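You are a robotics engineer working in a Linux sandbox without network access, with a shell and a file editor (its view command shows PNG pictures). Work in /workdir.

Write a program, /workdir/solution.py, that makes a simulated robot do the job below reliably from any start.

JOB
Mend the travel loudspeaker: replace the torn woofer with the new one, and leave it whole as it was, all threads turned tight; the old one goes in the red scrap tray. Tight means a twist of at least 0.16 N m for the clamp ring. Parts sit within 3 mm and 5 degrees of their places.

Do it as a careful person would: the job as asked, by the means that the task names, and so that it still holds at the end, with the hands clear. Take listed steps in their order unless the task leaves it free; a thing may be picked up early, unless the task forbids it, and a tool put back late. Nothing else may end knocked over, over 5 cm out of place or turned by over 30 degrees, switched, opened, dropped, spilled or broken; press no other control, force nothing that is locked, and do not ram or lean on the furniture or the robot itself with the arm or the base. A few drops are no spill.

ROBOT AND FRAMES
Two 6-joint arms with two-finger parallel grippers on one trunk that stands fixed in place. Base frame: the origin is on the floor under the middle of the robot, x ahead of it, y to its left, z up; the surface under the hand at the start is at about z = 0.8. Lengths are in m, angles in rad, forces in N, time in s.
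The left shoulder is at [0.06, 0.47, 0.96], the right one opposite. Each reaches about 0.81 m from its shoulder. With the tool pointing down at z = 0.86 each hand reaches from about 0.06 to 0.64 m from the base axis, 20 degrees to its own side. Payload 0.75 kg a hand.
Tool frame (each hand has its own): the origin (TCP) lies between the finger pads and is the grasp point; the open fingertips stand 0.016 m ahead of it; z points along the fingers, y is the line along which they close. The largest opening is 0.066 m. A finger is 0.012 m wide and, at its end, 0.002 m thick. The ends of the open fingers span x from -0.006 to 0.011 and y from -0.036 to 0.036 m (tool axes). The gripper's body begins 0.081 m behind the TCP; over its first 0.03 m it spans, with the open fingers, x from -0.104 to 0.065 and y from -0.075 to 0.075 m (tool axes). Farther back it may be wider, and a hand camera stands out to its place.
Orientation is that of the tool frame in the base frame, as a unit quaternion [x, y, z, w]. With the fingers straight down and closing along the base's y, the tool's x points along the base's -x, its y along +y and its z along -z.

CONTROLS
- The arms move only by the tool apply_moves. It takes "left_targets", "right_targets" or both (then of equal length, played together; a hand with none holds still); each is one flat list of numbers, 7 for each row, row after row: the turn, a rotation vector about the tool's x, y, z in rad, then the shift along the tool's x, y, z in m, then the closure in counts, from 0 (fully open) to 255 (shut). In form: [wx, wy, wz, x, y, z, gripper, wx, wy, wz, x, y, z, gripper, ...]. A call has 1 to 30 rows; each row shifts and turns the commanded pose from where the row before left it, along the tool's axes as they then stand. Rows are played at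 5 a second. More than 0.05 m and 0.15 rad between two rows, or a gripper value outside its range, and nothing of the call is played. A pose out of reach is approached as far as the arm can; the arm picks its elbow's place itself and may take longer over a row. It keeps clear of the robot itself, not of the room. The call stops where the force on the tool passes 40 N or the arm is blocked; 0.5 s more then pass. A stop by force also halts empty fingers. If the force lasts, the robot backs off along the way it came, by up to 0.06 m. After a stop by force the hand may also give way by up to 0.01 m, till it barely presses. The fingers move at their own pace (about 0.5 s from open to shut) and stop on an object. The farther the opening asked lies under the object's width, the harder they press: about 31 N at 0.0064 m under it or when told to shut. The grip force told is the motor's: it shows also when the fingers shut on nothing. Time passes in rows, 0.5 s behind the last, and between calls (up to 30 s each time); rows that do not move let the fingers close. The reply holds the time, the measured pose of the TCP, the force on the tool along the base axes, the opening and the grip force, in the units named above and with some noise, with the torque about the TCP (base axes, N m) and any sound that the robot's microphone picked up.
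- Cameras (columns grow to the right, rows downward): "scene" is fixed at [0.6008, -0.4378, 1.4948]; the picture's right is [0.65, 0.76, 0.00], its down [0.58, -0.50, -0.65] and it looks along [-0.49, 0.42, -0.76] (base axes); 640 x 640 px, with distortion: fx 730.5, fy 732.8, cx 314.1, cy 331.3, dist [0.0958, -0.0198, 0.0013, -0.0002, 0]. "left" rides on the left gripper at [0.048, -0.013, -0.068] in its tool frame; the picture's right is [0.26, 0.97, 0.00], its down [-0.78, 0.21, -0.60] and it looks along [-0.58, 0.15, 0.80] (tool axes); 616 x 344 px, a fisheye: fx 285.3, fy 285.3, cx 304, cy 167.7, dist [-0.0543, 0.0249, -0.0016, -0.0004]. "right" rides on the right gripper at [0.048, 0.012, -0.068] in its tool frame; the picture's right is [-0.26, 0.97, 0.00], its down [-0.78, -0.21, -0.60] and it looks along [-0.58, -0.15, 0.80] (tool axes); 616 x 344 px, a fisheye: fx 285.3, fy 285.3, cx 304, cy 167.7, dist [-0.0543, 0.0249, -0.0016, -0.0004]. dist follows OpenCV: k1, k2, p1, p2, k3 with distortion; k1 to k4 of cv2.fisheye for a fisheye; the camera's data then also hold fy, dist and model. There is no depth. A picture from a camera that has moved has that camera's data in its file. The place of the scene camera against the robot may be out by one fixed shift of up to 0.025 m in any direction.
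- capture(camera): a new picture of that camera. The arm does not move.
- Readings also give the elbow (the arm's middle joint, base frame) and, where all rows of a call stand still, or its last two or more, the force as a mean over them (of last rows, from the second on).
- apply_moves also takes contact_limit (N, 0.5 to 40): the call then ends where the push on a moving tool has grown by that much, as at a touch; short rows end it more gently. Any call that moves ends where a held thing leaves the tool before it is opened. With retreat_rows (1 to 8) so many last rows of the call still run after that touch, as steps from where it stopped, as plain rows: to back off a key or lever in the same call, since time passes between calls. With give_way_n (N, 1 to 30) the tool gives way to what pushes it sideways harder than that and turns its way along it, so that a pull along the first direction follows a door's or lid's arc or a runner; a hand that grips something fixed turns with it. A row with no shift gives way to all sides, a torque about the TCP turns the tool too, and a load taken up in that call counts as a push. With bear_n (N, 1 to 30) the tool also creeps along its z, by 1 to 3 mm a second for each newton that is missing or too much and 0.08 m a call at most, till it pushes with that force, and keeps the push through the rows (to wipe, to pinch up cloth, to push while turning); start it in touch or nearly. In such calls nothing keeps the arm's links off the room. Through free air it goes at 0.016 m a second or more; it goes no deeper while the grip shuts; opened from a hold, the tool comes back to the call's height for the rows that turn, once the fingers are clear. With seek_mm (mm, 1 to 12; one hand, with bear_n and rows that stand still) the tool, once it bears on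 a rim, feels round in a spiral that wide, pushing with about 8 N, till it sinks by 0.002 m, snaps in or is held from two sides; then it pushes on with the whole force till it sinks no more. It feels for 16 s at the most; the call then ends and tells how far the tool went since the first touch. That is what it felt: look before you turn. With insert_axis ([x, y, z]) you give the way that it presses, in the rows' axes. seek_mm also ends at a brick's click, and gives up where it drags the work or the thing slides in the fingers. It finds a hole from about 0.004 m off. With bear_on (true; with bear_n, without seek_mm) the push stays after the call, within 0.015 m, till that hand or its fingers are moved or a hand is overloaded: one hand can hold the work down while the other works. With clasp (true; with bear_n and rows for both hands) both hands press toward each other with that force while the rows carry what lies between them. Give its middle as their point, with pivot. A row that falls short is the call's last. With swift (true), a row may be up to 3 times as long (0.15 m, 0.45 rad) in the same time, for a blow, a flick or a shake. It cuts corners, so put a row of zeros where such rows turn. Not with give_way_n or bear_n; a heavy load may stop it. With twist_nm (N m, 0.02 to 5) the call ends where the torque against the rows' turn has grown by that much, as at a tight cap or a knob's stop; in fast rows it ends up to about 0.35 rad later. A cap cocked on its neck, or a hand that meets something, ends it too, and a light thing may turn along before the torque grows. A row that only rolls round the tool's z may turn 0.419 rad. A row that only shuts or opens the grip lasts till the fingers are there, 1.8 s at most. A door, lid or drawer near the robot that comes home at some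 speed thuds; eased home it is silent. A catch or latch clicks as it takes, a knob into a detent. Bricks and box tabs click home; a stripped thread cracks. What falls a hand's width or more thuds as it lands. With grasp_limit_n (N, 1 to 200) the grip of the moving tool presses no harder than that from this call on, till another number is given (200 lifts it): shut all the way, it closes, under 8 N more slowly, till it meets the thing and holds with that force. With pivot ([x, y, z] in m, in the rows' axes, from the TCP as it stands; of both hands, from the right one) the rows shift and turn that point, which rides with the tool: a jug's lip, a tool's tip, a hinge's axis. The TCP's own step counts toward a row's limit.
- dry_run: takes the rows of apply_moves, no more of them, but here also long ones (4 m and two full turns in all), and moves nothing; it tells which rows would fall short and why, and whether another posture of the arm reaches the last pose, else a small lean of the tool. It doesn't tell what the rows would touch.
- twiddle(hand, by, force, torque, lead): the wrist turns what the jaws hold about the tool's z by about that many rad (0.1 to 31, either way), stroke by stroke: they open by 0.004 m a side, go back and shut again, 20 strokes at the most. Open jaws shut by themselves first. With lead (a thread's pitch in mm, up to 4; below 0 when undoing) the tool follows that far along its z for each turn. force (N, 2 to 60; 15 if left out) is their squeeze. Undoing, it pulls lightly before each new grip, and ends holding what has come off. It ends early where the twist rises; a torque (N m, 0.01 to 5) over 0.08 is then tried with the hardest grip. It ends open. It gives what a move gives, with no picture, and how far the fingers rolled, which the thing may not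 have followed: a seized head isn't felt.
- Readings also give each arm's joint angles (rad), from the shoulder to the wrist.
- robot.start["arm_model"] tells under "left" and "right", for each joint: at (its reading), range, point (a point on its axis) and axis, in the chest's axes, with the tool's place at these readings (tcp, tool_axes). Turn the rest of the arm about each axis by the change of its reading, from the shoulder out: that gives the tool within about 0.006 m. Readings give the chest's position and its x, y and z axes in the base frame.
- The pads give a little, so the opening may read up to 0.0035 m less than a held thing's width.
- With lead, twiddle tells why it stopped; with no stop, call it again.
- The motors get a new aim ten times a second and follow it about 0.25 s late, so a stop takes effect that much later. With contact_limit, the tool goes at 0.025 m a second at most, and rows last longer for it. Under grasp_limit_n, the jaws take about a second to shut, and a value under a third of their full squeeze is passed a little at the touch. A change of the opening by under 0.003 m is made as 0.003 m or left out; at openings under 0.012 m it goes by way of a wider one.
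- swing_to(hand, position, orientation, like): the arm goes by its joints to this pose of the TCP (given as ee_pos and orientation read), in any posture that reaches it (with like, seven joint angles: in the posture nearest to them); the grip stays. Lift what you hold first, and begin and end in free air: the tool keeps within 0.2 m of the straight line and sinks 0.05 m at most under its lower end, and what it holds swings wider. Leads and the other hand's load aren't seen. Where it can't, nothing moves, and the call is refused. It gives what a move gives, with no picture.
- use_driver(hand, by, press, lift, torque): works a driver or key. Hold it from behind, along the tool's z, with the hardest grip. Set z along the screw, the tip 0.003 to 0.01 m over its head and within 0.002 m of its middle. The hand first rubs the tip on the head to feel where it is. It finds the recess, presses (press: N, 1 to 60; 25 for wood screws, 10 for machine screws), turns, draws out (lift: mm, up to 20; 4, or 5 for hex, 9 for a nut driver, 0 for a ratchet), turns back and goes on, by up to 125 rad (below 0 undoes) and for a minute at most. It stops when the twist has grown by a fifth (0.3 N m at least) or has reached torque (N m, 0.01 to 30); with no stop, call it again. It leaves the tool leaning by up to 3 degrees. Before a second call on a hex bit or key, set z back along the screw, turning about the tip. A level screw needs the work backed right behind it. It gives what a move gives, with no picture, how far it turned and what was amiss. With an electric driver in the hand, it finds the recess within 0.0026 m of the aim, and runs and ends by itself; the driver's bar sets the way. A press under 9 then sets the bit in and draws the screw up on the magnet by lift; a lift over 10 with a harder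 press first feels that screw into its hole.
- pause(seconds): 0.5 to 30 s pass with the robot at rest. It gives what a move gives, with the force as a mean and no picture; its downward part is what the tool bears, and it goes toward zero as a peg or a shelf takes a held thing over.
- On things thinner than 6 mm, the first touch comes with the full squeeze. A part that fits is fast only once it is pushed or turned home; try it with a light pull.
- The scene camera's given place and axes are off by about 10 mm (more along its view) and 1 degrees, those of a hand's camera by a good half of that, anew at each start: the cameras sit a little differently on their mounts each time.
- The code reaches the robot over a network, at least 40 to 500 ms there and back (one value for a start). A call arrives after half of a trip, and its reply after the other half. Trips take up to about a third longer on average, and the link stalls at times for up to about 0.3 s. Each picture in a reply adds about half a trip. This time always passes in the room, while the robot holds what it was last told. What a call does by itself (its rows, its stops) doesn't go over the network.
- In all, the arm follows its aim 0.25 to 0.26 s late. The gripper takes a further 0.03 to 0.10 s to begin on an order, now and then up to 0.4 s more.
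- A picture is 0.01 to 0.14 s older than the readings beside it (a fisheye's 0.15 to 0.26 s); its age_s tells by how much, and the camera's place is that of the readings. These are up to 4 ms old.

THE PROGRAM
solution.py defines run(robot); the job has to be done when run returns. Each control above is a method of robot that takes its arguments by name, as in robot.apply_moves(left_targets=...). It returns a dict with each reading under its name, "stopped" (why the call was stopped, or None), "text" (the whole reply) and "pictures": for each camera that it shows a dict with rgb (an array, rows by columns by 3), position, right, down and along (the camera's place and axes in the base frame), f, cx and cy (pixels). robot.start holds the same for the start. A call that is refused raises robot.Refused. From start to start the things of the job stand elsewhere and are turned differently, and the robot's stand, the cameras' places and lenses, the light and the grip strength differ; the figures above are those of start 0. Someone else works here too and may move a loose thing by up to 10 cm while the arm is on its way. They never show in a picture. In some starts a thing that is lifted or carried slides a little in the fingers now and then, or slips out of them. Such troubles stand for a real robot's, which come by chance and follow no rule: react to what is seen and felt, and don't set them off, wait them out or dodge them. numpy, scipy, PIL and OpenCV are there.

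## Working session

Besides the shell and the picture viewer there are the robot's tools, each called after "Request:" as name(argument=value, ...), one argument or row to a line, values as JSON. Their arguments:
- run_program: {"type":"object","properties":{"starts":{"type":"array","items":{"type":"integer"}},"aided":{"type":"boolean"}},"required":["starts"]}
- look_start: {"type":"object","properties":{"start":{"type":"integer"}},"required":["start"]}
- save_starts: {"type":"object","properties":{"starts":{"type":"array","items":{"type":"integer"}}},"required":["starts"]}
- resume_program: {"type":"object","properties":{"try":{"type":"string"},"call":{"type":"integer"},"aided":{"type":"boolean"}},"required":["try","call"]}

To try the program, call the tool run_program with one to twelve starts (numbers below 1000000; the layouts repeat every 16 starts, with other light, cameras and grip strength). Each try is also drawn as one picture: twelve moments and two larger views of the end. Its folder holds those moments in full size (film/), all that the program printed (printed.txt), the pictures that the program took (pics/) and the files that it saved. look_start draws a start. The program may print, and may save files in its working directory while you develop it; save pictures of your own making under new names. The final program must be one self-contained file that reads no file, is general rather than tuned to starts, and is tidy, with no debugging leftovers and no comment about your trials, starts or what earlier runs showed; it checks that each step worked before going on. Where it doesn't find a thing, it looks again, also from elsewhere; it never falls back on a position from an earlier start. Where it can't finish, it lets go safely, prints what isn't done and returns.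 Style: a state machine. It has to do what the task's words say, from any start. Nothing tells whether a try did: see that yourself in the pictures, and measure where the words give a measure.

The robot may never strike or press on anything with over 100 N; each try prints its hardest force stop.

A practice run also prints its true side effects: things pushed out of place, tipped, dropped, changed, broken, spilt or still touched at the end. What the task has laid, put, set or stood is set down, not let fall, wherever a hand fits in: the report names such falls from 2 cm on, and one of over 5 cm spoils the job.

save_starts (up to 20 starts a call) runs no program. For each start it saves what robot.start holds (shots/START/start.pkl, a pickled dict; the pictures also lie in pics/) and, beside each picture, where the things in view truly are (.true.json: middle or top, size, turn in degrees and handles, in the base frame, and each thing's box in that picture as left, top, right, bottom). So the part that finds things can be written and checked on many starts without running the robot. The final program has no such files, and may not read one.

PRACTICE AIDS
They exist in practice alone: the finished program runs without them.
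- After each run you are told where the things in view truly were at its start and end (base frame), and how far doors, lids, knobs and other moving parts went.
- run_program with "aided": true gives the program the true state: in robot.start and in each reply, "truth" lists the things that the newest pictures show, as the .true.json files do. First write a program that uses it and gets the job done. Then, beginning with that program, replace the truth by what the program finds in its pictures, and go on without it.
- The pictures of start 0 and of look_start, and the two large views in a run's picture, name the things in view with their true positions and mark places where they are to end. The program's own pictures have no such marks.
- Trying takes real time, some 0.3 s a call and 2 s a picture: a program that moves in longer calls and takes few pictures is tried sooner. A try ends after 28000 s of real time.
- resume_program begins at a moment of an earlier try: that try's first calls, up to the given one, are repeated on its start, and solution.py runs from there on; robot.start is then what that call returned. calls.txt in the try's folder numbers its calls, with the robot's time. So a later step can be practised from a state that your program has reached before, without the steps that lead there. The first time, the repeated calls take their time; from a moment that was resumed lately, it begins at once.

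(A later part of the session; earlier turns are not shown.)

```bash
cd /workdir; cat dev/src/70_repair.py
```

```text
# ---------------------------------------------------------------- planning

UPRIGHT_REACH = 0.568       # from the shoulder, with the fingers straight down
LEANING_REACH = 0.71
NEAREST_WORK = 0.25         # clear of the robot's trunk and of the bench's edge
LABEL_SPOTS = [np.array([x, 0.004, CASE_TOP]) for x in (0.043, 0.053)]


def plan_move(cell, part, source, targets):
    """The easiest stance for taking the part from which it can be brought to one of the targets, or None."""
    plans = []
    for hand in cell.hands:
        for lean in LEANS if upright(source) else FULL_LEANS:
            for take in hand.grasps(part, source, [lean])[:8]:
                give = hand.placing(part, held_frame(take.tool, source), targets, take.q)
                if give:
                    take.cost += give.cost
                    plans.append(take)
    return easiest(plans)


def can_be_righted(cell, part, frame):
    """Whether a hand has room to take the part, lying like that, with a full lean toward its top."""
    grasps = (grasp for hand in cell.hands for grasp in hand.grasps(part, frame, FULL_LEANS[-2:]) if grasp.room > 0.012)
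    return upright(frame) or any(-grasp.tool[:3, 2] @ frame[:3, 2] > np.cos(tilt_of(frame) - 0.7) for grasp in grasps)


def plan_drag(cell, part):
    """A stance round a fallen part, and a shift straight over the bench that brings it into the open; or None."""
    frame, solids = cell.frames[part], cell.solids([part])
    start, shares = middle_of(part, frame) * [1, 1, 0] + Z * TABLE, np.linspace(0, 1, 5)[1:, None]
    pinches = by_ease(pinch for hand in cell.hands for pinch in hand.pinches(part, frame))[:10]
    shifts = [spot - start for spot in cell.free_spots(part, [pinch.hand for pinch in pinches[:1]])
              if 0.02 < apart(start, spot) < 0.09]
    for shift in sorted(shifts, key=lambda shift: not can_be_righted(cell, part, shifted(frame, shift))):
        if min(solid.distance(start + shares * shift).min() for solid in solids) > part.radius - 0.004:
            for pinch in pinches:
                if all(pinch.hand.stance(shifted(pinch.tool, way), solids, 2 * part.radius) for way in shares * shift):
                    return pinch, shift
    return None


def scrap_poses(tray, source):
    """Poses of the torn woofer on the tray's floor: upright, or tilted as it is at the source."""
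    floor = apply(tray, Z * (TRAY_FLOOR - TRAY.height))
    return resting(TORN, floor) + ([] if upright(source) else resting(TORN, floor, tilt_of(source)))


def plan_pull(cell):
    """Stances for one hand round the grille and the other on the label, and the spot on the label."""
    plans = []
    for puller in cell.hands:
        grips = puller.grasps(GRILLE, cell.seat(GRILLE), FULL_LEANS)
        for spot in LABEL_SPOTS:
            holds = puller.other.presses(apply(cell.case, spot), FULL_LEANS, cell.solids([SPEAKER]))
            for grip in grips if holds else ():
                gaps = ball_gap(grip.balls, np.array([hold.balls for hold in holds]))
                costs = [0.5 * hold.cost for hold in holds] + 60 * np.maximum(0.022 - gaps, 0) + 20 * spot[0]
                if gaps[costs.argmin()] > 0.012:
                    plans.append((grip.cost + costs.min(), grip, holds[costs.argmin()], spot))
    return min(plans, key=lambda plan: plan[0])[1:] if plans else None


def overreach(cell, places):
    """By how much the arms would fall short of their work, were the case's axis at each of these places."""
    short = np.min([hand.stretch(places) for hand in cell.hands], axis=0) - UPRIGHT_REACH
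    short = np.maximum(short, NEAREST_WORK - places[..., 0])
    if cell.untouched(GRILLE):
        label = places + cell.case[:3, :3] @ LABEL_SPOTS[0]
        both = [np.maximum(hand.stretch(places), hand.other.stretch(label)) for hand in cell.hands]
        short = np.maximum(short, np.min(both, axis=0) - LEANING_REACH)
    return short


def plan_slide(cell, spare):
    """The least shift of the case over bare bench that brings it within reach."""
    shifts = grid(span(0.1, MAP_STEP), span(0.1, MAP_STEP), [0.0])
    shifts = shifts[overreach(cell, cell.case[:3, 3] + shifts) < -spare]
    rim = apply(cell.case, rounded_rim(*CASE_ENDS, CASE_HALF_WIDTH, CASE_CORNER)[0][::4])
    room = np.min([solid.distance(rim + shifts[:, None]) for solid in cell.solids([SPEAKER, NECK])], axis=(0, 2))
    return shifts[(np.linalg.norm(shifts, axis=1) + 5 * np.maximum(0.015 - room, 0)).argmin()]


# ---------------------------------------------------------------- the job

CASE_PRESS = 22.0           # N, with which one hand holds the case down while the other pulls the grille
ROCKING = np.r_[[0 * Z], np.repeat(circle(8) * 0.8, 2, axis=0), [0 * Z]]    # N m; a straight pull jams the grille
STROKE = 2.8                # the wrist rolls this far to either side in a stroke
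RING_THREAD = 6.6 * np.pi   # the ring is free after this much of a turn
RING_TWIST = 0.18           # N m, beyond the friction of the wrist
RELEASE_HEIGHT = 0.009
SWEEP = grid([0.3, 0.5], [-0.3, -0.1, 0.1, 0.3], [TABLE])


@dataclass
class Play:
    """How far a thing may be from its place: below, above and aside (m), and its tilt and turn (degrees)."""
    below: float
    above: float
    aside: float
    tilt: float
    turn: float = 360

    def allows(self, miss):
        return (-self.below < miss[2, 3] < self.above and np.hypot(*miss[:2, 3]) < self.aside
                and tilt_of(miss) < np.radians(self.tilt) and abs(yaw_of(miss)) < np.radians(self.turn))


SEATED = {GRILLE: Play(0.002, 0.012, 0.003, 8), RING: Play(0.002, THREAD_LENGTH + 0.002, 0.002, 5),
          TORN: Play(0.006, 0.006, 0.005, 12), NEW: Play(0.004, 0.004, 0.003, 7)}
ON_NECK = Play(0.006, 0.012, 0.006, 12)
RING_TIGHT = Play(0.002, 0.003, 0.002, 5)
GRILLE_SNAPPED = Play(0.0015, 0.001, 0.002, 3)
GRILLE_HOME = Play(0.0015, 0.0006, 0.002, 3)
STILL = Play(0.01, 0.01, 0.003, 5, 2)
AT_HOME = Play(0.01, 0.01, 0.03, 5, 22)
PATIENCE = 16               # for one state; a pass counts as 1, a failure as 3


class State(Enum):
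    SEARCH = "find a thing"
    CALIBRATE = "calibrate the arms"
    PUT_DOWN = "set down what a hand holds"
    STAND_UP = "stand a fallen part on the bench"
    SLIDE = "slide the speaker within reach"
    PULL_GRILLE = "pull the grille off"
    UNSCREW = "unscrew the clamp ring"
    SCRAP = "put the torn woofer in the scrap tray"
    INSERT = "put the new woofer in"
    SEAT_RING = "set the clamp ring on its thread"
    TIGHTEN = "turn the clamp ring tight"
    FIT_GRILLE = "set the grille on"
    PRESS_GRILLE = "press the grille home"
    SLIDE_BACK = "slide the speaker back"
    CHECK = "check the work"


class Repair:
    """The state machine. Each state does one step and checks it; the next state follows from where the things are."""

    def __init__(self, robot):
        self.robot = robot
        self.cell = Cell(robot)
        self.hands = self.cell.hands
        self.seated = set()         # the parts that were seen to sit right in the case
        self.fastened = set()       # those of them that were then turned tight or pressed home
        self.checked = False
        self.failed = None          # the state that failed last
        self.home = None            # where the case stood at first
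        self.stood = None           # where it stood while the ring was last known to be tight
        self.spare = 0.0            # how far inside the arms' reach the case has to stand
        self.threaded = RING_THREAD
        self.ring_press = 10.0      # N; keeps the case from turning with the ring

    def due(self):
        """The states that are still to be gone through, in their order."""
        cell, where = self.cell, self.cell.where
        self.seated = seated = {part for part in self.seated if where[part] is Place.CASE}
        self.fastened = fastened = self.fastened & seated
        found = where[SPEAKER] is not Place.UNKNOWN
        rules = [(State.PUT_DOWN, any(hand.part for hand in self.hands)),
                 (State.SEARCH, not found),
                 (State.CALIBRATE, self.home is None),
                 (State.SEARCH, Place.UNKNOWN in where.values()),
                 (State.STAND_UP, any(map(cell.astray, (GRILLE, RING, NEW)))),
                 (State.SLIDE, found and GRILLE not in fastened and overreach(cell, cell.case[:3, 3]) > 0.008 - self.spare),
                 (State.PULL_GRILLE, where[GRILLE] is Place.CASE and not (RING in fastened and GRILLE in seated)),
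                 (State.UNSCREW, where[RING] is Place.CASE and not {NEW, RING} <= seated),
                 (State.SCRAP, where[TORN] is not Place.TRAY),
                 (State.INSERT, NEW not in seated),
                 (State.SEAT_RING, RING not in seated),
                 (State.TIGHTEN, RING not in fastened),
                 (State.FIT_GRILLE, GRILLE not in seated),
                 (State.PRESS_GRILLE, GRILLE not in fastened),
                 (State.SLIDE_BACK, self.home is not None and not AT_HOME.allows(inverse(self.home) @ cell.case)),
                 (State.CHECK, not self.checked)]
        return list(dict.fromkeys(state for state, is_due in rules if is_due))

    def run(self):
        effort = Counter()
        for hand in self.hands:
            hand.relax()
        while (due := self.due()) and effort[due[0]] < PATIENCE:
            effort[due[0]] += 1 if self.step(due[0]) else 3
        if due:
            self.give_up()
            print("Not done: " + "; ".join(state.value for state in due) + ".")
        else:
            print("The loudspeaker is mended.")

    def step(self, state):
        if self.attempt(getattr(self, state.name.lower()), state.value):
            return True
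        for hand in self.hands:
            hand.shunned.append(hand.q)
        self.recover()
        if state is self.failed:    # twice running, so the speaker may stand elsewhere than is thought
            self.cell.where[SPEAKER] = Place.UNKNOWN
        self.failed = state
        return False

    @staticmethod
    def attempt(action, purpose="draw back"):
        """Whether the action works. A refused call, or a picture that no sense can be made of, fails it like any trouble."""
        try:
            action()
            return True
        except Exception as trouble:
            print(f"{purpose}: {trouble}")
            return False

    def recover(self):
        """Bring both hands clear, keeping only what they carry."""
        for hand in self.hands:
            self.attempt(hand.draw_back)
        if self.hands[0].gap_to_other([self.hands[0].q]) < 0.05:
            self.attempt(min(self.hands, key=lambda hand: hand.opening + bool(hand.part)).park)
        for hand in self.hands:
            if not hand.part:
                self.attempt(lambda: hand.set_opening(WIDEST))
        self.cell.case_may_have_moved(0.01)

    def give_up(self):
        for hand in self.hands:
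            if hand.part:
                self.attempt(hand.put_down_here)
        for hand in self.hands:
            self.attempt(hand.park)

    def nearest(self, point):
        return min(self.hands, key=lambda hand: hand.stretch(point))

    # ------------------------------------------------ finding things

    def search_views(self, part):
        last = self.cell.frame_of(part)
        if last is None:
            yield self.cell.scene()
        elif self.nearest(last[:3, 3]).go_to_view(last[:3, 3], 0.24):
            yield self.nearest(last[:3, 3]).look()
        for hand in self.hands:
            hand.park()
        yield self.cell.scene()
        for point in SWEEP:
            if self.nearest(point).go_to_view(point, 0.28):
                yield self.nearest(point).look()

    def search(self):
        cell = self.cell
        part = next(part for part, place in cell.where.items() if place is Place.UNKNOWN)
        for view in self.search_views(part):
            if part in cell.handled:
                for clue in cell.clues(view, part):
                    frame = self.nearest(clue[:3, 3]).inspect(part, clue)
                    if frame is not None:
                        self.judge(part, inverse(cell.seat(part)) @ frame)
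                        return
            elif seen := find_case(view, cell.case_outline()) if part is SPEAKER else cell.spot(view, part):
                cell.note(part, seen.frame)
                return
        if part is NEW:
            cell.handled.add(NEW)       # it may have fallen over
        raise Trouble(f"the {part.name} is nowhere to be seen")

    def judge(self, part, miss):
        """Keep in mind where the part is, given its pose against its seat.
        A ring or grille that is askew on the neck may have caught there, so it has to come off the way it did at first."""
        right = SEATED[part].allows(miss)
        self.seated = self.seated | {part} if right else self.seated - {part}
        if right or (part in (RING, GRILLE) and ON_NECK.allows(miss)):
            self.cell.where[part] = Place.CASE
        else:
            self.cell.note(part, self.cell.seat(part) @ miss)

    def calibrate(self):
        """Each hand finds its camera's place from its fingers, and its reading errors from views of the case."""
        cell = self.cell
        for hand in self.hands:
            pictures, postures = [self.robot.start["pictures"][hand.name]], []
            for distance in (0.22, 0.19, 0.17, 0.2, 0.24, 0.18):
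                if not hand.go_to_view(apply(cell.case, CASE_MIDDLE + Z * CASE_TOP), distance, postures):
                    break
                postures.append(hand.q.copy())
                pictures.append(hand.picture())
                mount = find_mount(pictures, hand.stated_mount, hand.opening)
                if mount is not None:
                    hand.mount = mount
                    view = View(pictures[-1], hand.tool() @ hand.mount)
                    if cell.sight_case(hand, view, 0.02 if hand.sightings else 0.045) is None:
                        cell.lose(SPEAKER)
                    cell.map_bench(view)
                    cell.notice(view)
                if hand.sightings >= 3:
                    break
        if not all(hand.sightings for hand in self.hands):
            raise Trouble("a hand has not seen both its fingers and the case")
        self.home = cell.case

    # ------------------------------------------------ moving things

    def put_down(self):
        for hand in self.hands:
            if hand.part:
                hand.other.park()
                hand.put_down([hand])

    def stand_up(self):
        """A part that can't be righted as it lies takes more passes: it is first laid on its edge, or on open bench."""
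        cell = self.cell
        part = next(filter(cell.astray, (GRILLE, RING, NEW)))
        source = cell.frames[part]
        for tilt in (0.0, ON_EDGE, tilt_of(source)):
            for spot in islice(cell.free_spots(part, [self.nearest(source[:3, 3])]), 8):
                if stance := plan_move(cell, part, source, resting(part, spot, tilt)):
< truncated lines 317-318 >
...ghted(cell, part, each)])
                    cell.where[part] = Place.UNKNOWN
                    return
        self.drag_clear(part)

    def drag_clear(self, part):
        """Draw a part that lies too near something out into the open, in a light grip."""
        plan = plan_drag(self.cell, part)
        if plan is None:
            raise Trouble(f"no hand can take the {part.name} as it lies")
        stance, shift = plan
        hand = stance.hand
        hand.other.park()
        frame = hand.reach_for(part, stance, pinch_pose)
        self.cell.frames[part], self.cell.where[part] = shifted(frame, shift), Place.UNKNOWN
        hand.set_opening(0.0, force=4)
        hand.move(shifted(hand.tool(), shift), 0.005, rest=1)
        hand.loosen()
        hand.rise()

    def fetch(self, part, targets):
        """Pick the part up for these targets; where no hand reaches both ends, it is handed over by way of the bench."""
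        cell = self.cell
        stance = plan_move(cell, part, cell.frame_of(part), targets)
        if stance is None:
            relay = easiest(grasp for hand in self.hands for grasp in hand.grasps(part, cell.frame_of(part), FULL_LEANS))
            if relay:
                relay.hand.pick(part, relay)
                relay.hand.put_down(self.hands, lambda poses: plan_move(cell, part, poses[0], targets) and poses)
                stance = plan_move(cell, part, cell.frame_of(part), targets)
        if stance is None:
            raise Trouble(f"the {part.name} is out of reach")
        stance.hand.pick(part, stance)
        return stance.hand

    def sight_seat(self, hand, yaw, reach):
        """The seat of the held part, by sight, turned to that yaw."""
        known, seat = self.cell.seat(hand.part), hand.sight_case(reach)[0] @ pose(Z * hand.part.seat)
        if apart(known[:3, 3], seat[:3, 3]) > reach:
            raise Trouble("the speaker has moved")
        return flat_pose(*seat[:3, 3], yaw)

    def aim_at_case(self, hand, targets, height):
        """Bring the held part that much over its seat, by sight; returns the seat's pose."""
        yaw = yaw_of(hand.bring_over(targets, height + 0.008))
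        for reach in (0.03, 0.012):
            seat = self.sight_seat(hand, yaw, reach)
            hand.settle(hand.holding_at(seat, height), 0.0012, 0.002)
        return seat

    def drag_case(self, goal):
        """Slide the case over the bench to that pose, by its outermost part."""
        cell, part = self.cell, self.cell.outermost()
        way = goal @ inverse(cell.case)
        stance = easiest(grasp for hand in self.hands for grasp in hand.grasps(part, cell.frame_of(part), LEANS)
                         if posture_ok(hand.joints_for(way @ grasp.tool, grasp.q)))
        if stance is None:
            raise Trouble("no hand can slide the speaker")
        hand = stance.hand
        hand.other.park()
        hand.reach_for(part, stance)
        hand.clasp(part)
        held = inverse(hand.tool()) @ cell.case
        beyond = 0.003 * unit(gap(goal, cell.case)[:3])
        try:
            hand.move(shifted(goal, beyond) @ inverse(held), 0.005, rest=1)
        finally:
            cell.note(SPEAKER, hand.tool() @ held)
        hand.release()
        hand.rise()
        cell.sight_case(hand, hand.look(), 0.03)

    def slide(self):
        self.drag_case(shifted(self.cell.case, plan_slide(self.cell, self.spare)))

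    def slide_back(self):
        self.drag_case(self.home)

    # ------------------------------------------------ taking the speaker apart

    def pull_grille(self):
        cell = self.cell
        plan = plan_pull(cell)
        if plan is None:
            self.spare += 0.015
            raise Trouble("the hands can't both reach the speaker")
        grip, hold, spot = plan
        puller, holder = grip.hand, hold.hand
        puller.park()
        known, axes = cell.case, hold.tool[:3, :3]
        holder.hover(hold.tool, 0.04)
        case, _ = holder.sight_case(0.03)
        if apart(case[:3, 3], known[:3, 3]) > 0.01:
            raise Trouble("the speaker has moved")
        holder.set_opening(0.0)
        holder.touch(placed(apply(case, spot), axes, lowest_corner(axes)))
        holder.push(-Z * CASE_PRESS)
        frame = puller.reach_for(GRILLE, grip)
        puller.clasp(GRILLE)
        start = puller.tool()
        self.prise(puller, frame[:3, 3])
        puller.take_up(GRILLE, inverse(start) @ frame)
        puller.check_grip()
        holder.rise()
        holder.park()
        holder.set_opening(WIDEST)
        puller.check_load(puller.look())
        puller.put_down([puller, self.nearest(cell.case[:3, 3])])

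    def prise(self, puller, top):
        """Rock the grille round, pulling ever harder, till it comes and can be lifted without catching."""
        start, puller.heard = puller.tool(), ""
        for force in (5, 7, 9, 11, 13, 15, 17, 19):
            puller.push(Z * force, top, ROCKING)
            if "pop" in puller.heard or puller.tool()[2, 3] > start[2, 3] + 0.008:
                puller.move(shifted(start, Z * 0.035), 0.005, rest=1)
                if puller.force[2] > -7.5:
                    return
        raise Trouble("the grille has not come off")

    def grip_ring(self, worker, roll):
        """Take the ring squarely from above, with the wrist at that roll, and bear down on it; returns its pose."""
        cell = self.cell
        if worker.holds(RING):
            worker.release()
            worker.rise(RING.grip + 0.01)
            worker.roll_to(roll)
            cell.case_may_have_moved(0.003)
        else:
            worker.other.park()
            self.over_ring(worker, roll, 0.025)
        for _ in range(3):
            ring = worker.sight(RING, 0.03)
            grasp = grasp_pose(RING, ring, hand_axes(heading_of(worker.tool()), 0), 0.001)
            if apart(grasp[:3, 3], worker.tool()[:3, 3]) < 0.008:
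                worker.move(shifted(grasp, Z * (RING.grip + 0.006)), rest=1)
                worker.settle(grasp)
                worker.clasp(RING)
                worker.push(-Z * self.ring_press)
                return worker.gripped(RING, ring)
            if overreach(cell, cell.case[:3, 3]) > 0.008:
                break
            self.over_ring(worker, roll, 0.015)
        raise Trouble("the speaker has moved")

    def over_ring(self, worker, roll, height):
        top = shifted(self.cell.seat(RING), Z * (RING.grip + height))
        q = worker.joints_for(grasp_pose(RING, top, hand_axes(0, 0), 0.0))
        worker.travel(None if q is None else np.r_[q[:5], roll])

    def unscrew(self):
        worker = self.nearest(self.cell.case[:3, 3])
        for _ in range(8):
            ring = self.grip_ring(worker, STROKE if self.threaded else 0.0)
            if self.threaded:
                stroke = np.clip(self.threaded, 2.2, 2 * STROKE)
                begun = self.break_loose(worker, ring) if self.threaded == RING_THREAD else 0.0
                worker.screw(ring[:3, 3], begun - stroke)
                self.threaded = max(self.threaded - stroke, 0.0)
            if not self.threaded:
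                if self.lift_ring(worker, ring):
                    worker.put_down([worker])
                    return
                self.threaded = np.pi
        raise Trouble("the ring does not come free")

    def break_loose(self, worker, ring):
        """Undo the ring slowly until it runs lightly; returns how far it has turned."""
        worker.screw(ring[:3, 3], -0.35, 0.04)
        twists = []
        for _ in range(3):
            worker.screw(ring[:3, 3], -0.08, 0.04)
            twists.append(abs(worker.torque[2]))
        if np.mean(twists) > 0.22:
            self.press_harder()
            raise Trouble("the case turns with the ring")
        return 0.35 + 0.08 * len(twists)

    def lift_ring(self, worker, ring):
        """Lift the ring off its thread; if the case comes along, set it back."""
        cell = self.cell
        ring, start = worker.gripped(RING, ring), worker.tool()
        worker.move(shifted(start, Z * 0.012), 0.002, rest=1)
        lift, view = worker.tool() @ inverse(start), worker.look()
        outline = case_outline(NECK, [(RING, lift @ ring)])
        standing, lifted = (fit_outline(view, case, outline, spread(0.002, 0.002, 3, 5)) for case in (cell.case, lift @ cell.case))
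        if lifted and lifted.frame[2, 3] > TABLE + 0.005 and lifted.support > 10 + (standing.support if standing else 0):
            worker.move(start, 0.002, rest=1)
            return False
        worker.take_up(RING, inverse(start) @ ring)
        worker.rise(0.018)
        worker.check_load(worker.look())
        return True

    def scrap(self):
        cell = self.cell
        hand = self.fetch(TORN, scrap_poses(cell.frames[TRAY], cell.frame_of(TORN)))
        for _ in range(3):
            known = cell.frames[TRAY]
            target = hand.bring_over(scrap_poses(known, hand.load()), 0.035)
            view = hand.look()
            hand.check_load(view)
            shift = gap(hand.sight(TRAY, 0.03, view), known)[:3]
            if np.linalg.norm(shift) < 0.015:
                hand.lower(shifted(target, shift))
                hand.let_go()
                hand.rise()
                hand.sight(TORN, 0.015)
                return
        raise Trouble("the tray keeps moving")

    # ------------------------------------------------ putting it together

    def sits_right(self, hand, part, play):
        """Whether the part is that near its seat; if it doesn't seem so, a second look from elsewhere decides."""
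        for again in (False, True):
            if again:
                hand.go_to_view(self.cell.seat(part)[:3, 3], 0.14, [hand.q])
            case, view = hand.sight_case()
            seat = case @ pose(Z * part.seat)
            seen = see_part(view, part, seat, 0.01, 0.003, 5)
            if seen and play.allows(inverse(seat) @ seen.frame):
                if part is RING and not shows_cone(view, case @ pose(Z * NEW.seat)):
                    self.cell.lose(NEW)
                return True
        return False

    def check_seat(self, hand, part):
        if not self.sits_right(hand, part, SEATED[part]):
            self.cell.lose(part)
        self.seated.add(part)

    def insert(self):
        targets = turns_of(self.cell.seat(NEW))
        hand = self.fetch(NEW, targets)
        hand.lower(self.aim_at_case(hand, targets, 0.023), 0.0007)
        hand.let_go()
        self.cell.where[NEW] = Place.CASE
        hand.rise(0.015)
        self.check_seat(hand, NEW)

    def ease_on(self, hand, seat, height):
        """Let the ring or grille slide out of a light grip just over the neck: it finds its seat best by itself."""
        part = hand.part
        hand.settle(hand.holding_at(seat, height), 0.0007, 0.0015)
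        hand.squeeze(2)
        for _ in range(3):
            seat = self.sight_seat(hand, yaw_of(seat), 0.008)
            if apart(seat[:3, 3], hand.load()[:3, 3]) < 0.0007:
                break
            hand.settle(hand.holding_at(seat, height), 0.0005, 0.0015)
        hand.loosen()
        hand.part, self.cell.where[part] = None, Place.CASE
        self.cell.case_may_have_moved(0.003)

    def seat_ring(self):
        targets = turns_of(self.cell.seat(RING))
        hand = self.fetch(RING, targets)
        self.ease_on(hand, self.aim_at_case(hand, targets, THREAD_LENGTH + 0.02), THREAD_LENGTH + RELEASE_HEIGHT)
        hand.rise(0.008)
        self.check_seat(hand, RING)

    def tighten(self):
        worker = self.nearest(self.cell.case[:3, 3])
        friction = worker.roll_friction()
        for _ in range(7):
            ring = self.grip_ring(worker, -STROKE)
            if worker.screw(ring[:3, 3], 2 * STROKE, twist_nm=0.12) and self.try_twist(worker, friction):
                self.threaded = RING_THREAD
                worker.release()
                worker.rise(0.02)
                if not self.sits_right(worker, RING, RING_TIGHT):
                    self.seated -= {RING, NEW}
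                    raise Trouble("the ring is tight before it is down, so it or the woofer sits askew")
                self.fastened.add(RING)
                self.stood = self.cell.case
                return
        self.seated.discard(RING)
        raise Trouble("the ring has not taken the thread")

    def try_twist(self, worker, friction):
        """Turn the ring on in small steps; tells whether it takes the full twist, and to spare, at three or more of them."""
        ring, surplus = self.grip_ring(worker, 0.0), 0.0
        for _ in range(16):
            worker.screw(ring[:3, 3], 0.045)
            surplus += np.clip(worker.torque[2] - friction - RING_TWIST, 0, 0.12)
            if surplus > 0.33:
                return True
        self.press_harder()
        return False

    def press_harder(self):
        self.ring_press = min(self.ring_press + 3, 18)

    def fit_grille(self):
        targets = turns_of(self.cell.seat(GRILLE), 6)
        hand = self.fetch(GRILLE, targets)
        seat = self.aim_at_case(hand, targets, 0.025)
        self.stood = self.cell.case
        self.ease_on(hand, seat, RELEASE_HEIGHT)
        hand.rise(0.022)
        self.check_seat(hand, GRILLE)

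    def press_grille(self):
        cell = self.cell
        if not STILL.allows(inverse(self.stood) @ cell.case):
            self.fastened.discard(RING)
            raise Trouble("the case has been jolted, which can loosen the ring")
        top = cell.seat(GRILLE)[:3, 3]
        stance = easiest(press for hand in self.hands for press in hand.presses(top, LEANS, cell.solids([SPEAKER, NECK])))
        if stance is None:
            raise Trouble("the grille is out of reach")
        hand, axes = stance.hand, stance.tool[:3, :3]
        hand.other.park()
        hand.hover(stance.tool, 0.03)
        top = hand.sight(GRILLE, 0.03)[:3, 3]
        hand.set_opening(0.0)
        hand.touch(placed(top, axes, TIP))
        hand.heard = ""
        for force in range(12, 40, 4):
            hand.push(-Z * force, top)
            if "snap" in hand.heard:
                break
        hand.rise()
        hand.set_opening(WIDEST)
        if not self.sits_right(hand, GRILLE, GRILLE_SNAPPED if "snap" in hand.heard else GRILLE_HOME):
            self.seated.discard(GRILLE)
            raise Trouble("the grille has not gone home")
        self.fastened.add(GRILLE)

    def check(self):
        """A last look at the tray, since others work here too; then the hands go clear."""
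        cell = self.cell
        hand = self.nearest(cell.frames[TRAY][:3, 3])
        if hand.go_to_view(cell.frames[TRAY][:3, 3], 0.2):
            view = hand.look()
            hand.sight(TRAY, 0.03, view)
            hand.sight(TORN, 0.03, view)
        for hand in self.hands:
            hand.park()
        self.checked = cell.where[TORN] is Place.TRAY


def run(robot):
    Repair(robot).run()
```

```bash
cd /workdir; cat dev/src/60_hands.py; tail -25 runs/096_start66/dbg.txt; ls runs/096_start66/pics | tail
```

```text
# ---------------------------------------------------------------- the hands among the things

PARKED = np.array([0.0, -0.35, 2.0, 0.0, 1.3, 0.0])
FREE_HEIGHT = TABLE + 0.085         # an empty hand travels above everything on the near part of the bench
CARRY_HEIGHT = TABLE + 0.035        # a part is carried low, and raised only over what is in its way
LEANS = np.radians([0, -10, 10, -20, 20, -30, 30])
FULL_LEANS = np.radians([0, -15, 15, -30, 30, -45, 45])
ON_EDGE = np.pi / 2


@dataclass
class Stance:
    """A pose that a hand can take up, and how awkward it is."""
    hand: "Hand"
    tool: np.ndarray
    q: np.ndarray
    opening: float
    balls: np.ndarray
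    room: float
    cost: float


def easiest(stances):
    return min(filter(None, stances), key=lambda stance: stance.cost, default=None)


def by_ease(stances):
    return sorted(filter(None, stances), key=lambda stance: stance.cost)


def opening_for(part, frame):
    """For a fallen part the fingers open no wider than they must."""
    return WIDEST if upright(frame) else min(2 * part.radius + 0.012, WIDEST)


def likeness(q, postures):
    return sum(max(0.0, 1 - np.linalg.norm((q - other) * [1, 1, 1, 1.2, 1.2, 0.6])) for other in postures)


def turns_of(frame, count=12):
    return [frame @ flat_pose(0, 0, 0, 2 * np.pi * index / count) for index in range(count)]


class Hand(Arm):
    """An arm that finds its way among the things, and takes and places them by sight."""

    def __init__(self, cell, name):
        super().__init__(cell.robot, name, cell.robot.start)
        self.cell = cell
        self.sightings = 0
        self.part = None
        self.held = None        # the held part's frame in the tool's
        self.askew = False      # whether it may have tipped in the fingers by an unknown angle
        self.shunned = []       # joint readings at which a step has failed

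    def stretch(self, point):
        return apart(point, self.chain.shoulder)

    def load(self, q=None):
        return self.tool(q) @ self.held

    # ------------------------------------------------ choosing poses

    def stance(self, tool, solids, opening=WIDEST, laden=False):
        q = self.joints_for(tool)
        if tool[2, 2] > -0.64 or not (posture_ok(q) and posture_ok(self.joints_for(shifted(tool, Z * 0.035)))):
            return None
        balls = arm_balls(self, q, opening)
        room = solid_gap(balls, solids)
        slant = np.arccos(min(-tool[2, :3] @ unit(TIP - self.mount[:3, 3]), 1))
        cost = ((np.pi - tilt_of(tool)) ** 2 + 0.3 * slant ** 2 + 0.1 * abs(q[3]) + 0.01 * q[5] ** 2
                + 25 * max(0.0, 0.015 - room) + max(0.0, 0.9 - q[2]) + max(0.0, 0.6 - q[4])
                + 0.5 * likeness(q, self.shunned))
        if apart(tool[:3, 3], self.cell.case[:3, 3]) < 0.02:    # the case is hidden under the camera, and behind a load
            along = tool[:3, 0] @ self.cell.case[:3, 0]
            cost += 0.6 * max(0.0, along - 0.3, laden * (-1.5 * along - 0.35))
        return Stance(self, tool, q, opening, balls, room, cost) if room > 0.002 else None

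    def grasps(self, part, frame, leans):
        """Stances round the part, the easiest first."""
        solids, headings = self.cell.obstacles(part, frame), HEADINGS
        if np.sin(tilt_of(frame)) > 0.2:
            headings = np.arctan2(frame[1, 2], frame[0, 2]) + np.array([0, np.pi])
        tools = [grasp_pose(part, frame, hand_axes(*angles)) for angles in grid(headings, leans)]
        return by_ease(self.stance(tool, solids, opening_for(part, frame)) for tool in tools)

    def pinches(self, part, frame):
        """Stances round a fallen part from any side, rather with a finger at either end of it than askew."""
        tools = [pinch_pose(part, frame, hand_axes(*angles)) for angles in grid(HEADINGS, FULL_LEANS)]
        found = by_ease(self.stance(tool, self.cell.obstacles(part, frame), opening_for(part, frame)) for tool in tools)
        for stance in found:
            stance.cost += 3 * abs((stance.tool[:2, :2].T @ frame[:2, 2]).prod())
        return found

    def presses(self, spot, leans, solids):
        """Stances with the shut fingertips on the spot."""
        axes = [hand_axes(*angles) for angles in grid(HEADINGS, leans)]
        return list(filter(None, [self.stance(placed(spot, each, lowest_corner(each)), solids, 0.0) for each in axes]))

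    def placing(self, part, held, targets, start):
        """The easiest stance with the part, held like that, at one of the targets; the grille rather at the first."""
        solids = self.cell.obstacles(part, targets[0])
        found = [self.stance(target @ inverse(held), solids, laden=True) for target in targets]
        for index, stance in enumerate(found):
            if stance:
                stance.cost += 0.03 * abs(stance.q[5] - start[5]) + 0.5 * (part is GRILLE and index > 0)
        return easiest(found)

    # ------------------------------------------------ getting about

    def balls(self, q):
        balls = arm_balls(self, q, self.opening)
        if self.part:
            rim = circle(8) * (self.part.radius - 0.006)
            rims = np.r_[rim - Z * 0.006, rim - Z * (self.part.height - 0.006)]
            balls = np.r_[balls, np.c_[apply(self.load(q), rims), np.full(16, 0.006 + 0.012 * self.askew)]]
        return balls

    def raised(self, q, lift):
        return q - np.eye(6)[1] * lift / max(0.15, self.stretch(self.tool(q)[:3, 3]))

    def route(self, waypoints):
        """A way through the joints, raised at the shoulder over whatever lies on it."""
        path, solids = [self.q], self.cell.solids()
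        for goal in waypoints:
            distance = np.linalg.norm(gap(self.tool(goal), self.tool(path[-1]))[:3])
            count = int(max((abs(goal - path[-1]) / [1, 1, 1, 1, 1, 1.2]).max() / 0.1, distance / 0.025)) + 1
            path += list(np.linspace(path[-1], goal, count + 1)[1:])
        path = np.array(path)
        high = path.copy()
        for _ in range(2):
            floor = CARRY_HEIGHT if self.part else FREE_HEIGHT
            high = np.array([self.raised(q, lift_needed(self.balls(q), solids, floor, 0.012)) for q in high])
        high[:, 1] = path[:, 1] - ndimage.maximum_filter1d(path[:, 1] - high[:, 1], 3)
        return [*high, path[-1]]

    def gap_to_other(self, path):
        return ball_gap(np.array([self.balls(q) for q in path]), self.other.balls(self.other.q)).min()

    def travel(self, goal):
        """Through free air to these joint readings, drawn in on the way where the other hand is near."""
        if goal is None or joint_room(goal) < 0.02:
            raise Trouble(f"the {self.name} arm can't reach its next pose")
        start_in, goal_in = (q + (PARKED - q) * [0, 0.45, 0.45, 0, 0, 0] for q in (self.q, goal))
        best = (min(0.004, self.gap_to_other([self.q]) - 0.005), None)
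        for detour in ([], [goal_in], [start_in], [start_in, goal_in]):
            path = self.route(detour + [goal])
            if self.gap_to_other(path) > best[0] + 0.002:
                best = (self.gap_to_other(path), path)
            if best[0] > 0.03:
                break
        if best[1] is None:
            raise Trouble("the hands are in each other's way")
        self.follow(best[1], rest=1)

    def hover(self, tool, height):
        self.travel(self.joints_for(shifted(tool, Z * height)))

    def rise(self, height=0.03):
        """Straight up; where the arm is too stretched for that, by the shoulder alone."""
        self.follow(self.line(shifted(self.tool(), Z * height), 0.005) or [self.raised(self.q, height)], rest=1)

    def park(self):
        goal = np.r_[PARKED[:5], np.clip(self.q[5], -1.5, 1.5)]
        if abs(self.q - goal).max() > 0.1:
            self.travel(goal)

    # ------------------------------------------------ looking

    def viewpoints(self, point, distance):
        """Joint readings at which the camera sees the point past the fingertips, each with the view's slant."""
        camera = self.mount[:3, 3]
        sight = unit(TIP + X * 0.008 - camera)
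        for angles in grid(HEADINGS, FULL_LEANS):
            axes = hand_axes(*angles)
            q = self.joints_for(placed(point, axes, camera + sight * distance))
            if posture_ok(q, 0.15) and not lift_needed(self.balls(q), [], FREE_HEIGHT, 0.0):
                yield q, np.arccos(min(-(axes @ sight)[2], 1))

    def go_to_view(self, point, distance, unlike=()):
        """Bring the camera near the point, in a posture that differs from those in `unlike`; False if out of reach."""
        def cost(choice):
            q, slant = choice
            return slant ** 2 + 0.25 * abs(q - self.q).max() + 0.1 * abs(q[3]) + 3 * likeness(q, unlike)

        for farther in (1.0, 1.25, 1.6, 2.0):
            choices = list(self.viewpoints(point, distance * farther))
            if choices:
                self.other.park()
                self.travel(min(choices, key=cost)[0])
                return True
        return False

    def check_grip(self):
        if not self.holds(self.part):
            raise Trouble(f"the {self.part.name} has slipped from the fingers")

    def check_load(self, view):
        """Make sure that the part is still held, and measure how it now sits in the fingers."""
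        self.check_grip()
        if self.part is TORN or not upright(self.load()):
            return
        seen = see_part(view, self.part, self.load(), 0.008, 0.006, 3)
        self.askew = seen is None
        if seen:
            tilted = tilt_of(seen.frame) > np.radians(1.5 if self.part is GRILLE else 4)
            self.held = inverse(self.tool()) @ (seen.frame if tilted else levelled(seen.frame))

    def sight_case(self, reach=0.012):
        """Look at the case, and at what the hand holds; returns the case's pose and the view."""
        view = self.look()
        if self.part:
            self.check_load(view)
        case = self.cell.sight_case(self, view, reach, [(self.part, self.load())] if self.part else [])
        if case is None:
            self.cell.lose(SPEAKER)
        return case, view

    def sight(self, part, reach, view=None):
        """The pose of a part that lies on the bench or in the tray, or sits in the case."""
        cell, seated = self.cell, part is NECK or self.cell.where[part] is Place.CASE
        if seated and (part in (NECK, TORN) or cell.untouched(part)):
            return self.sight_case(reach)[0] @ pose(Z * part.seat)
        view = view or self.look()
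        if seated:
            case = cell.sight_case(self, view, reach)
            seen = see_part(view, part, cell.seat(part), 0.008, 0.003, 3)
            if seen and (case is not None or apart(seen.frame[:3, 3], cell.case[:3, 3]) < 0.007):
                return levelled(seen.frame)
            cell.lose(SPEAKER if case is None else part)
        if part is TORN or cell.astray(part):
            slack = 0.2 * (cell.where[part] is Place.TRAY)      # against the red, its colours are proof enough
            frame = locate([view], part, cell.frames[part], min(reach, 0.02), any_tilt=False, edge_slack=slack)
        else:
            seen = see_part(view, part, cell.frames[part], reach, 0.002, 2) or cell.spot(view, part)
            frame = seen.frame if seen else None
        if frame is None:
            cell.lose(part)
        cell.note(part, frame)
        return levelled(frame) if upright(frame) else frame

    def inspect(self, part, guess):
        """The pose of a part that may lie anyhow, from close views from two sides; or None."""
        views, postures = [], []
        while len(views) < 2 and self.go_to_view(middle_of(part, guess), 0.17, postures):
            postures.append(self.q.copy())
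            views.append(self.look())
            self.cell.sight_case(self, views[-1])
            self.cell.map_bench(views[-1])
        return identify(views, part, guess) if views else None

    # ------------------------------------------------ taking and placing

    def touch(self, tool):
        self.settle(shifted(tool, Z * 0.008), 0.0015, 0.003)
        self.move(shifted(tool, -Z * 0.002), step=0.003, rest=1)

    def reach_for(self, part, stance, tool_for=grasp_pose):
        """Bring the open fingers round the part, and return its pose. A fallen part stays in sight if they come lengthwise."""
        known, axes = self.cell.frame_of(part), stance.tool[:3, :3]
        back = Z if upright(known) else axes[:, 2] / axes[2, 2]
        top = known[2, 3] + (0.0 if upright(known) else extent(part, known[:3, 2])[1])
        depth = top - apply(stance.tool, lowest_corner(axes))[2]
        if stance.opening < WIDEST:
            self.set_opening(stance.opening)
        self.travel(self.joints_for(shifted(stance.tool, back * (depth + 0.025))))
        frame = self.sight(part, 0.03)
        if apart(frame[:3, 3], known[:3, 3]) > 0.02:
            raise Trouble(f"the {part.name} stands elsewhere than planned for")
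        self.move(shifted(tool_for(part, frame, axes), back * (depth + 0.007)), rest=1)
        above, frame = frame, self.sight(part, 0.01)
        if apart(frame[:3, 3], above[:3, 3]) > 0.008:
            raise Trouble(f"the {part.name} has moved")
        grasp = tool_for(part, frame, axes)
        if not upright(frame) and apply(grasp, lowest_corner(axes))[2] < foot_of(part, frame) + 0.002:
            self.touch(grasp)
        else:
            self.settle(grasp)
        return frame

    def clasp(self, part):
        self.grip()
        if not self.holds(part):
            raise Trouble(f"the fingers have not closed on the {part.name}")

    def gripped(self, part, known):
        """The pose of a part that the fingers have closed on, which may have shifted it a little."""
        seen = see_part(self.look(), part, known, 0.008, 0.003, 3)
        return levelled(seen.frame) if seen else known

    def take_up(self, part, held):
        self.part, self.held, self.askew = part, held, False
        self.cell.where[part] = Place.HAND
        self.cell.handled.add(part)

    def pick(self, part, stance):
        self.other.park()
        frame = self.reach_for(part, stance)
        self.clasp(part)
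        self.take_up(part, held_frame(self.tool(), frame))
        self.rise()
        self.check_load(self.look())

    def holding_at(self, frame, height=0.0):
        """The tool's pose at which the held part is that much above the frame."""
        return shifted(frame, Z * height) @ inverse(self.held)

    def bring_over(self, targets, height):
        """Carry the part above the easiest of the targets, which is returned."""
        stance = self.placing(self.part, self.held, targets, self.q)
        if stance is None:
            raise Trouble(f"the {self.name} arm can't bring the {self.part.name} to its place")
        self.hover(stance.tool, height)
        return stance.tool @ self.held

    def lower(self, frame, across=0.003):
        """Lower the part to the frame, and on until it bears on something."""
        self.settle(self.holding_at(frame, 0.006), across, 0.003)
        for depth in (0.006, 0.011, 0.016):
            self.move(self.holding_at(frame, -depth), step=0.003, rest=1)
            if self.load()[2, 3] > frame[2, 3] - depth + 0.0035:
                return

    def let_go(self):
        part, frame = self.part, self.load()
        self.release()
        self.part = None
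        self.cell.note(part, frame)

    def draw_back(self):
        """Let go of whatever isn't being carried, and rise clear of the things."""
        self.relax()
        if self.part and not self.holds(self.part):
            part = self.part
            self.let_go()
            self.cell.where[part] = Place.UNKNOWN
        elif self.part:
            self.squeeze()
        elif self.closure and self.opening > 0.01:
            self.release()
        if lift_needed(self.balls(self.q), self.cell.solids(), TABLE + 0.02, 0.008):
            self.rise()

    def put_down_here(self):
        """Lower the held part till it bears on whatever is under it, and let go."""
        while self.tool()[2, 3] > TABLE:
            height = self.tool()[2, 3]
            self.move(shifted(self.tool(), -Z * 0.015), 0.005, rest=1)
            if self.tool()[2, 3] > height - 0.005:
                break
        self.let_go()
        self.rise()

    def choose_spot(self, hands, suitable):
        """A bare spot for the held part and its poses there: upright if it can be, else on its edge, else as it is."""
        for tilt, room in grid([0.0, ON_EDGE, tilt_of(self.load())], [0.012, 0.0]):
            for spot in islice(self.cell.free_spots(self.part, hands), 8 if room else 60):
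                targets = resting(self.part, spot, tilt)
                stance = self.placing(self.part, self.held, targets, self.q)
                if stance and stance.room > room and (targets := suitable(targets)):
                    if self.placing(self.part, self.held, targets, self.q):
                        return spot, targets
        raise Trouble(f"there is no room to set the {self.part.name} down")

    def put_down(self, hands, suitable=list):
        """Set the held part down where it is handy for these hands, in one of the poses that `suitable` picks out."""
        cell = self.cell
        spot, targets = self.choose_spot(hands, suitable)
        target = self.bring_over(targets, CARRY_HEIGHT - TABLE)
        view = self.look()
        self.check_load(view)
        cell.notice(view)
        if min(solid.distance(spot) for solid in cell.solids()) < self.part.radius + 0.008:
            raise Trouble(f"the spot for the {self.part.name} is taken")
        bare, cell.bare = cell.bare, cell.bare & (apart(MAP, spot) > 0.015)     # if this fails, it isn't tried again
        self.lower(target)
        cell.bare = bare
        self.let_go()
        self.rise()
[192 p33 t353] settle right 3 [ 0.7 -0.7  0.3  0.3 -0.  -0.1]
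[193 p34 t353] learn right 195 0.98 miss [ 0.2 -0.   0.2 -0.1 -0.7  0.1] rest [ 0.  -0.   0.1 -0.  -0.5  0. ] case [406.3 -61.6] -89.7 err [ 0.8 -0.2  0.2 -2.8 -1.   1.2] [-0.4 -0.1 -1.8]
[193 p34 t353] seat new woofer [ 0.8 -0.4 23.3] w 0.0385
[196 p34 t357] settle right 3 [-0.1  0.5 -1.4 -0.   0.1 -0.2]
[200 p34 t362] settle right 4 [ 0.3  0.3  0.9 -0.  -0.2 -0. ]
[207 p35 t370] learn right 164 0.79 miss [-0.1  0.1  0.2 -0.2 -0.4  0.1] rest [-0.   0.   0.1 -0.1 -0.3  0. ] case [406.3 -61.7] -89.7 err [ 0.7 -0.2  0.2 -2.7 -1.   1.2] [-0.3  0.  -1.8]
[207 p35 t370] ===== SEAT_RING loudspeaker [403 -90 824] y-89 t0 | grille [385  34 810] y180 t0 | ring [ 317 -109  808] y47 t0 | torn [320 124 816] y30 t0 | new [403 -58 843] y-145 t0
[214 p37 t379] settle right 3 [ 0.9  0.5  0.  -0.  -0.2  0. ]
[220 p39 t388] learn right 179 0.99 miss [-0.1 -0.1 -0.  -0.1 -0.5  0.1] rest [-0.  -0.1 -0.  -0.  -0.4  0.1] case [406.3 -61.8] -89.7 err [ 0.6 -0.2  0.2 -2.6 -1.   1.2] [-0.3  0.1 -1.7]
[220 p39 t388] seat clamp ring [ 0.4 -0.2 32.8] w 0.0498
[224 p39 t394] settle right 4 [ 0.5  0.2 -1.4  0.2 -0.1 -0. ]
[225 p40 t394] learn right 175 0.97 miss [ 0.1  0.  -0.3 -0.1 -0.1 -0.1] rest [ 0.1  0.  -0.2 -0.1 -0.1 -0.1] case [406.2 -61.9] -89.7 err [ 0.6 -0.2  0.2 -2.5 -1.   1.1] [-0.3  0.1 -1.7]
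[225 p40 t394] seat clamp ring [ 0.1  0.1 23.3] w 0.0498
[228 p40 t397] settle right 3 [ 0.2  0.  -0.9  0.1  0.   0.1]
[233 p40 t403] settle right 5 [-0.   0.2  0.3  0.3 -0.   0. ]
[235 p41 t404] learn right 166 0.97 miss [-0.   0.   0.1  0.  -0.1  0. ] rest [-0.  -0.   0.1  0.  -0.1  0. ] case [406.2 -61.9] -89.7 err [ 0.6 -0.2  0.2 -2.5 -1.   1.1] [-0.3  0.1 -1.7]
[235 p41 t404] seat clamp ring [-0.4  0.2 13.5] w 0.0505
[239 p42 t408] learn right 192 0.96 miss [ 0.1  0.  -0.   0.  -0.1 -0. ] rest [ 0.  -0.  -0.   0.  -0.1  0. ] case [406.3 -61.9] -89.8 err [ 0.6 -0.2  0.2 -2.5 -0.9  1.1] [-0.3  0.2 -1.7]
[239 p42 t408] ===== TIGHTEN loudspeaker [403 -90 824] y-89 t0 | grille [385  34 810] y180 t0 | ring [402 -59 856] y46 t0 | torn [320 124 816] y30 t0 | new [403 -58 843] y-145 t0
[241 p43 t416] learn right 151 0.97 miss [-0.1  0.3 -0.   0.1 -0.1 -0. ] rest [-0.   0.1 -0.   0.  -0.1 -0. ] case [406.2 -61.9] -89.8 err [ 0.6 -0.2  0.2 -2.5 -0.9  1.1] [-0.3  0.2 -1.7]
[241 p43 t416] TROUBLE the clamp ring is not where it was
[247 p44 t421] TROUBLE the clamp ring is not where it was
[253 p45 t427] TROUBLE the clamp ring is not where it was
[259 p46 t432] TROUBLE the clamp ring is not where it was
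[267 p46 t440] ===== END loudspeaker [403 -90 824] y-89 t0 | grille [385  34 810] y180 t0 | ring [402 -59 856] y46 t0 | torn [320 124 816] y30 t0 | new [403 -58 843] y-145 t0
276_right.json
276_right.png
278_right.json
278_right.png
284_right.json
284_right.png
290_right.json
290_right.png
297_right.json
297_right.png
```

```bash
cd /workdir; ls runs/096_start66/pics | grep png | tail -8; cat dev/pic.py; cat dev/replay.py; cat dev/ck.py
```

```text
256_right.png
261_right.png
271_right.png
276_right.png
278_right.png
284_right.png
290_right.png
297_right.png
# pic.py RUN p1 p2 ... : montage of hand pictures (by picture number), with the case fit drawn if -f
exec(open('/workdir/dev/lab.py').read())
args=[a for a in sys.argv[2:] if a[0]!='-']; V={v['pic']:v for v in load_run(sys.argv[1])}; ims=[]
for p in map(int,args):
    v=V[p]['view']; im=bgr(v)
    if '-f' in sys.argv:
        s=fit_outline(v,search_case(v,case_outline(RING),true_case(V[p]['truth']),0.01,0.01,0.1),case_outline(RING),spread(.01,.005,2,6))
        if s:
            c=case_outline(RING)(v,s.frame)[0]
            for u in v.pixels(apply(s.frame,c.points)): cv2.circle(im,tuple(np.round(u).astype(int).tolist()),1,(255,0,255),-1)
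            for u in edge_matches(v,s.frame,c,2.5)[2]: cv2.circle(im,tuple(np.round(u).astype(int).tolist()),1,(0,255,0),-1)
            print(p,s.support,round(s.share,2))
    cv2.putText(im,f'p{p}',(5,18),0,.6,(0,255,255),2); ims.append(im)
while len(ims)%2 and len(ims)>1: ims.append(0*ims[0])
cv2.imwrite('/tmp/m.png',np.vstack([np.hstack(ims[i:i+2]) for i in range(0,len(ims),2)]))
# replay(run, ck): a Repair whose robot gives back the logged replies from that checkpoint on
exec(open('/workdir/dev/bench.py').read())
exec(open('/workdir/dev/ck.py').read().split('\n',1)[1].replace("exec(open('/workdir/dev/lab.py').read())","").replace("exec(open('/workdir/dev/bench.py').read())",""))
class Done(BaseException): pass
class Tape:
    class Refused(Exception): pass
    def __init__(s,run,n):
        d=glob.glob(f'/workdir/runs/{run}*')[0]; s.LOG,_=pickle.load(open(d+'/log.pkl','rb'))
        first=int(open(d+'/dbg.txt').readline().split()[0][1:]); s.off=first if first>2 else 0; s.n=n; s.stop=10**9
        caps=[i for i,(m,k,r) in enumerate(s.LOG) if m=='capture']
        files=sorted(glob.glob(d+'/pics/*.png'),key=lambda f:(int(os.path.basename(f).split('_')[0]),f))[-len(caps):]
        s.files=dict(zip(caps,files)); s.truth={}
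    def __getattr__(s,m):
        def call(**k):
            i=s.n-s.off
            if s.n>=s.stop or i>=len(s.LOG): raise Done
            mm,kk,r=s.LOG[i]; s.n+=1
            if mm!=m: print('diverged',s.n,m,mm); raise Done
            if m=='capture':
                r=dict(r); c=kk['camera']; r['pictures']={c:dict(r['pictures'][c],rgb=cv2.imread(s.files[i])[...,::-1])}
                s.truth={t['name']:t for t in r.get('truth') or [] if 'centre' in t}
            return r
        return call
def replay(run,n,stop=10**9):
    r=loadck(f'{run}/ck_{n:04d}'); t=Tape(run,n); t.stop=stop
    r.robot=r.cell.robot=t
    for h in r.hands: h.robot=t
    return r,t
def go(r):
    try:
        while True: r.step(r.due()[0])
    except Done: pass
# loadck(path) -> Repair object of a checkpoint (offline)
exec(open('/workdir/dev/bench.py').read())
class _U(pickle.Unpickler):
    def persistent_load(s,k): return None if k=='robot' else globals()[k]
def loadck(p): return _U(open(glob.glob('/workdir/runs/'+p+'*')[0],'rb')).load()[0]
def loadck(p):
    obj=_U(open(glob.glob('/workdir/runs/'+p+'*')[0],'rb')).load()[0]
    P = {p.name: p for p in (GRILLE, RING, TORN, NEW, TRAY, SPEAKER, NECK)}; c = obj.cell
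    c.where, c.frames = ({P[k.name]: v for k, v in d.items()} for d in (c.where, c.frames))
    c.handled, obj.seated, obj.fastened = ({P[k.name] for k in d} for d in (c.handled, obj.seated, obj.fastened))
    for h in obj.hands: h.part = h.part and P[h.part.name]; h.__dict__.setdefault('askew', False)
    return obj
def ang(s):
    t=s.tool; h=heading_of(t); l=np.arctan2(t[:2,2]@[np.cos(h),np.sin(h)],-t[2,2])
    return f"{s.hand.name[0]} h{np.degrees(h):.0f} l{np.degrees(l):.0f} c{s.cost:.2f}"
```

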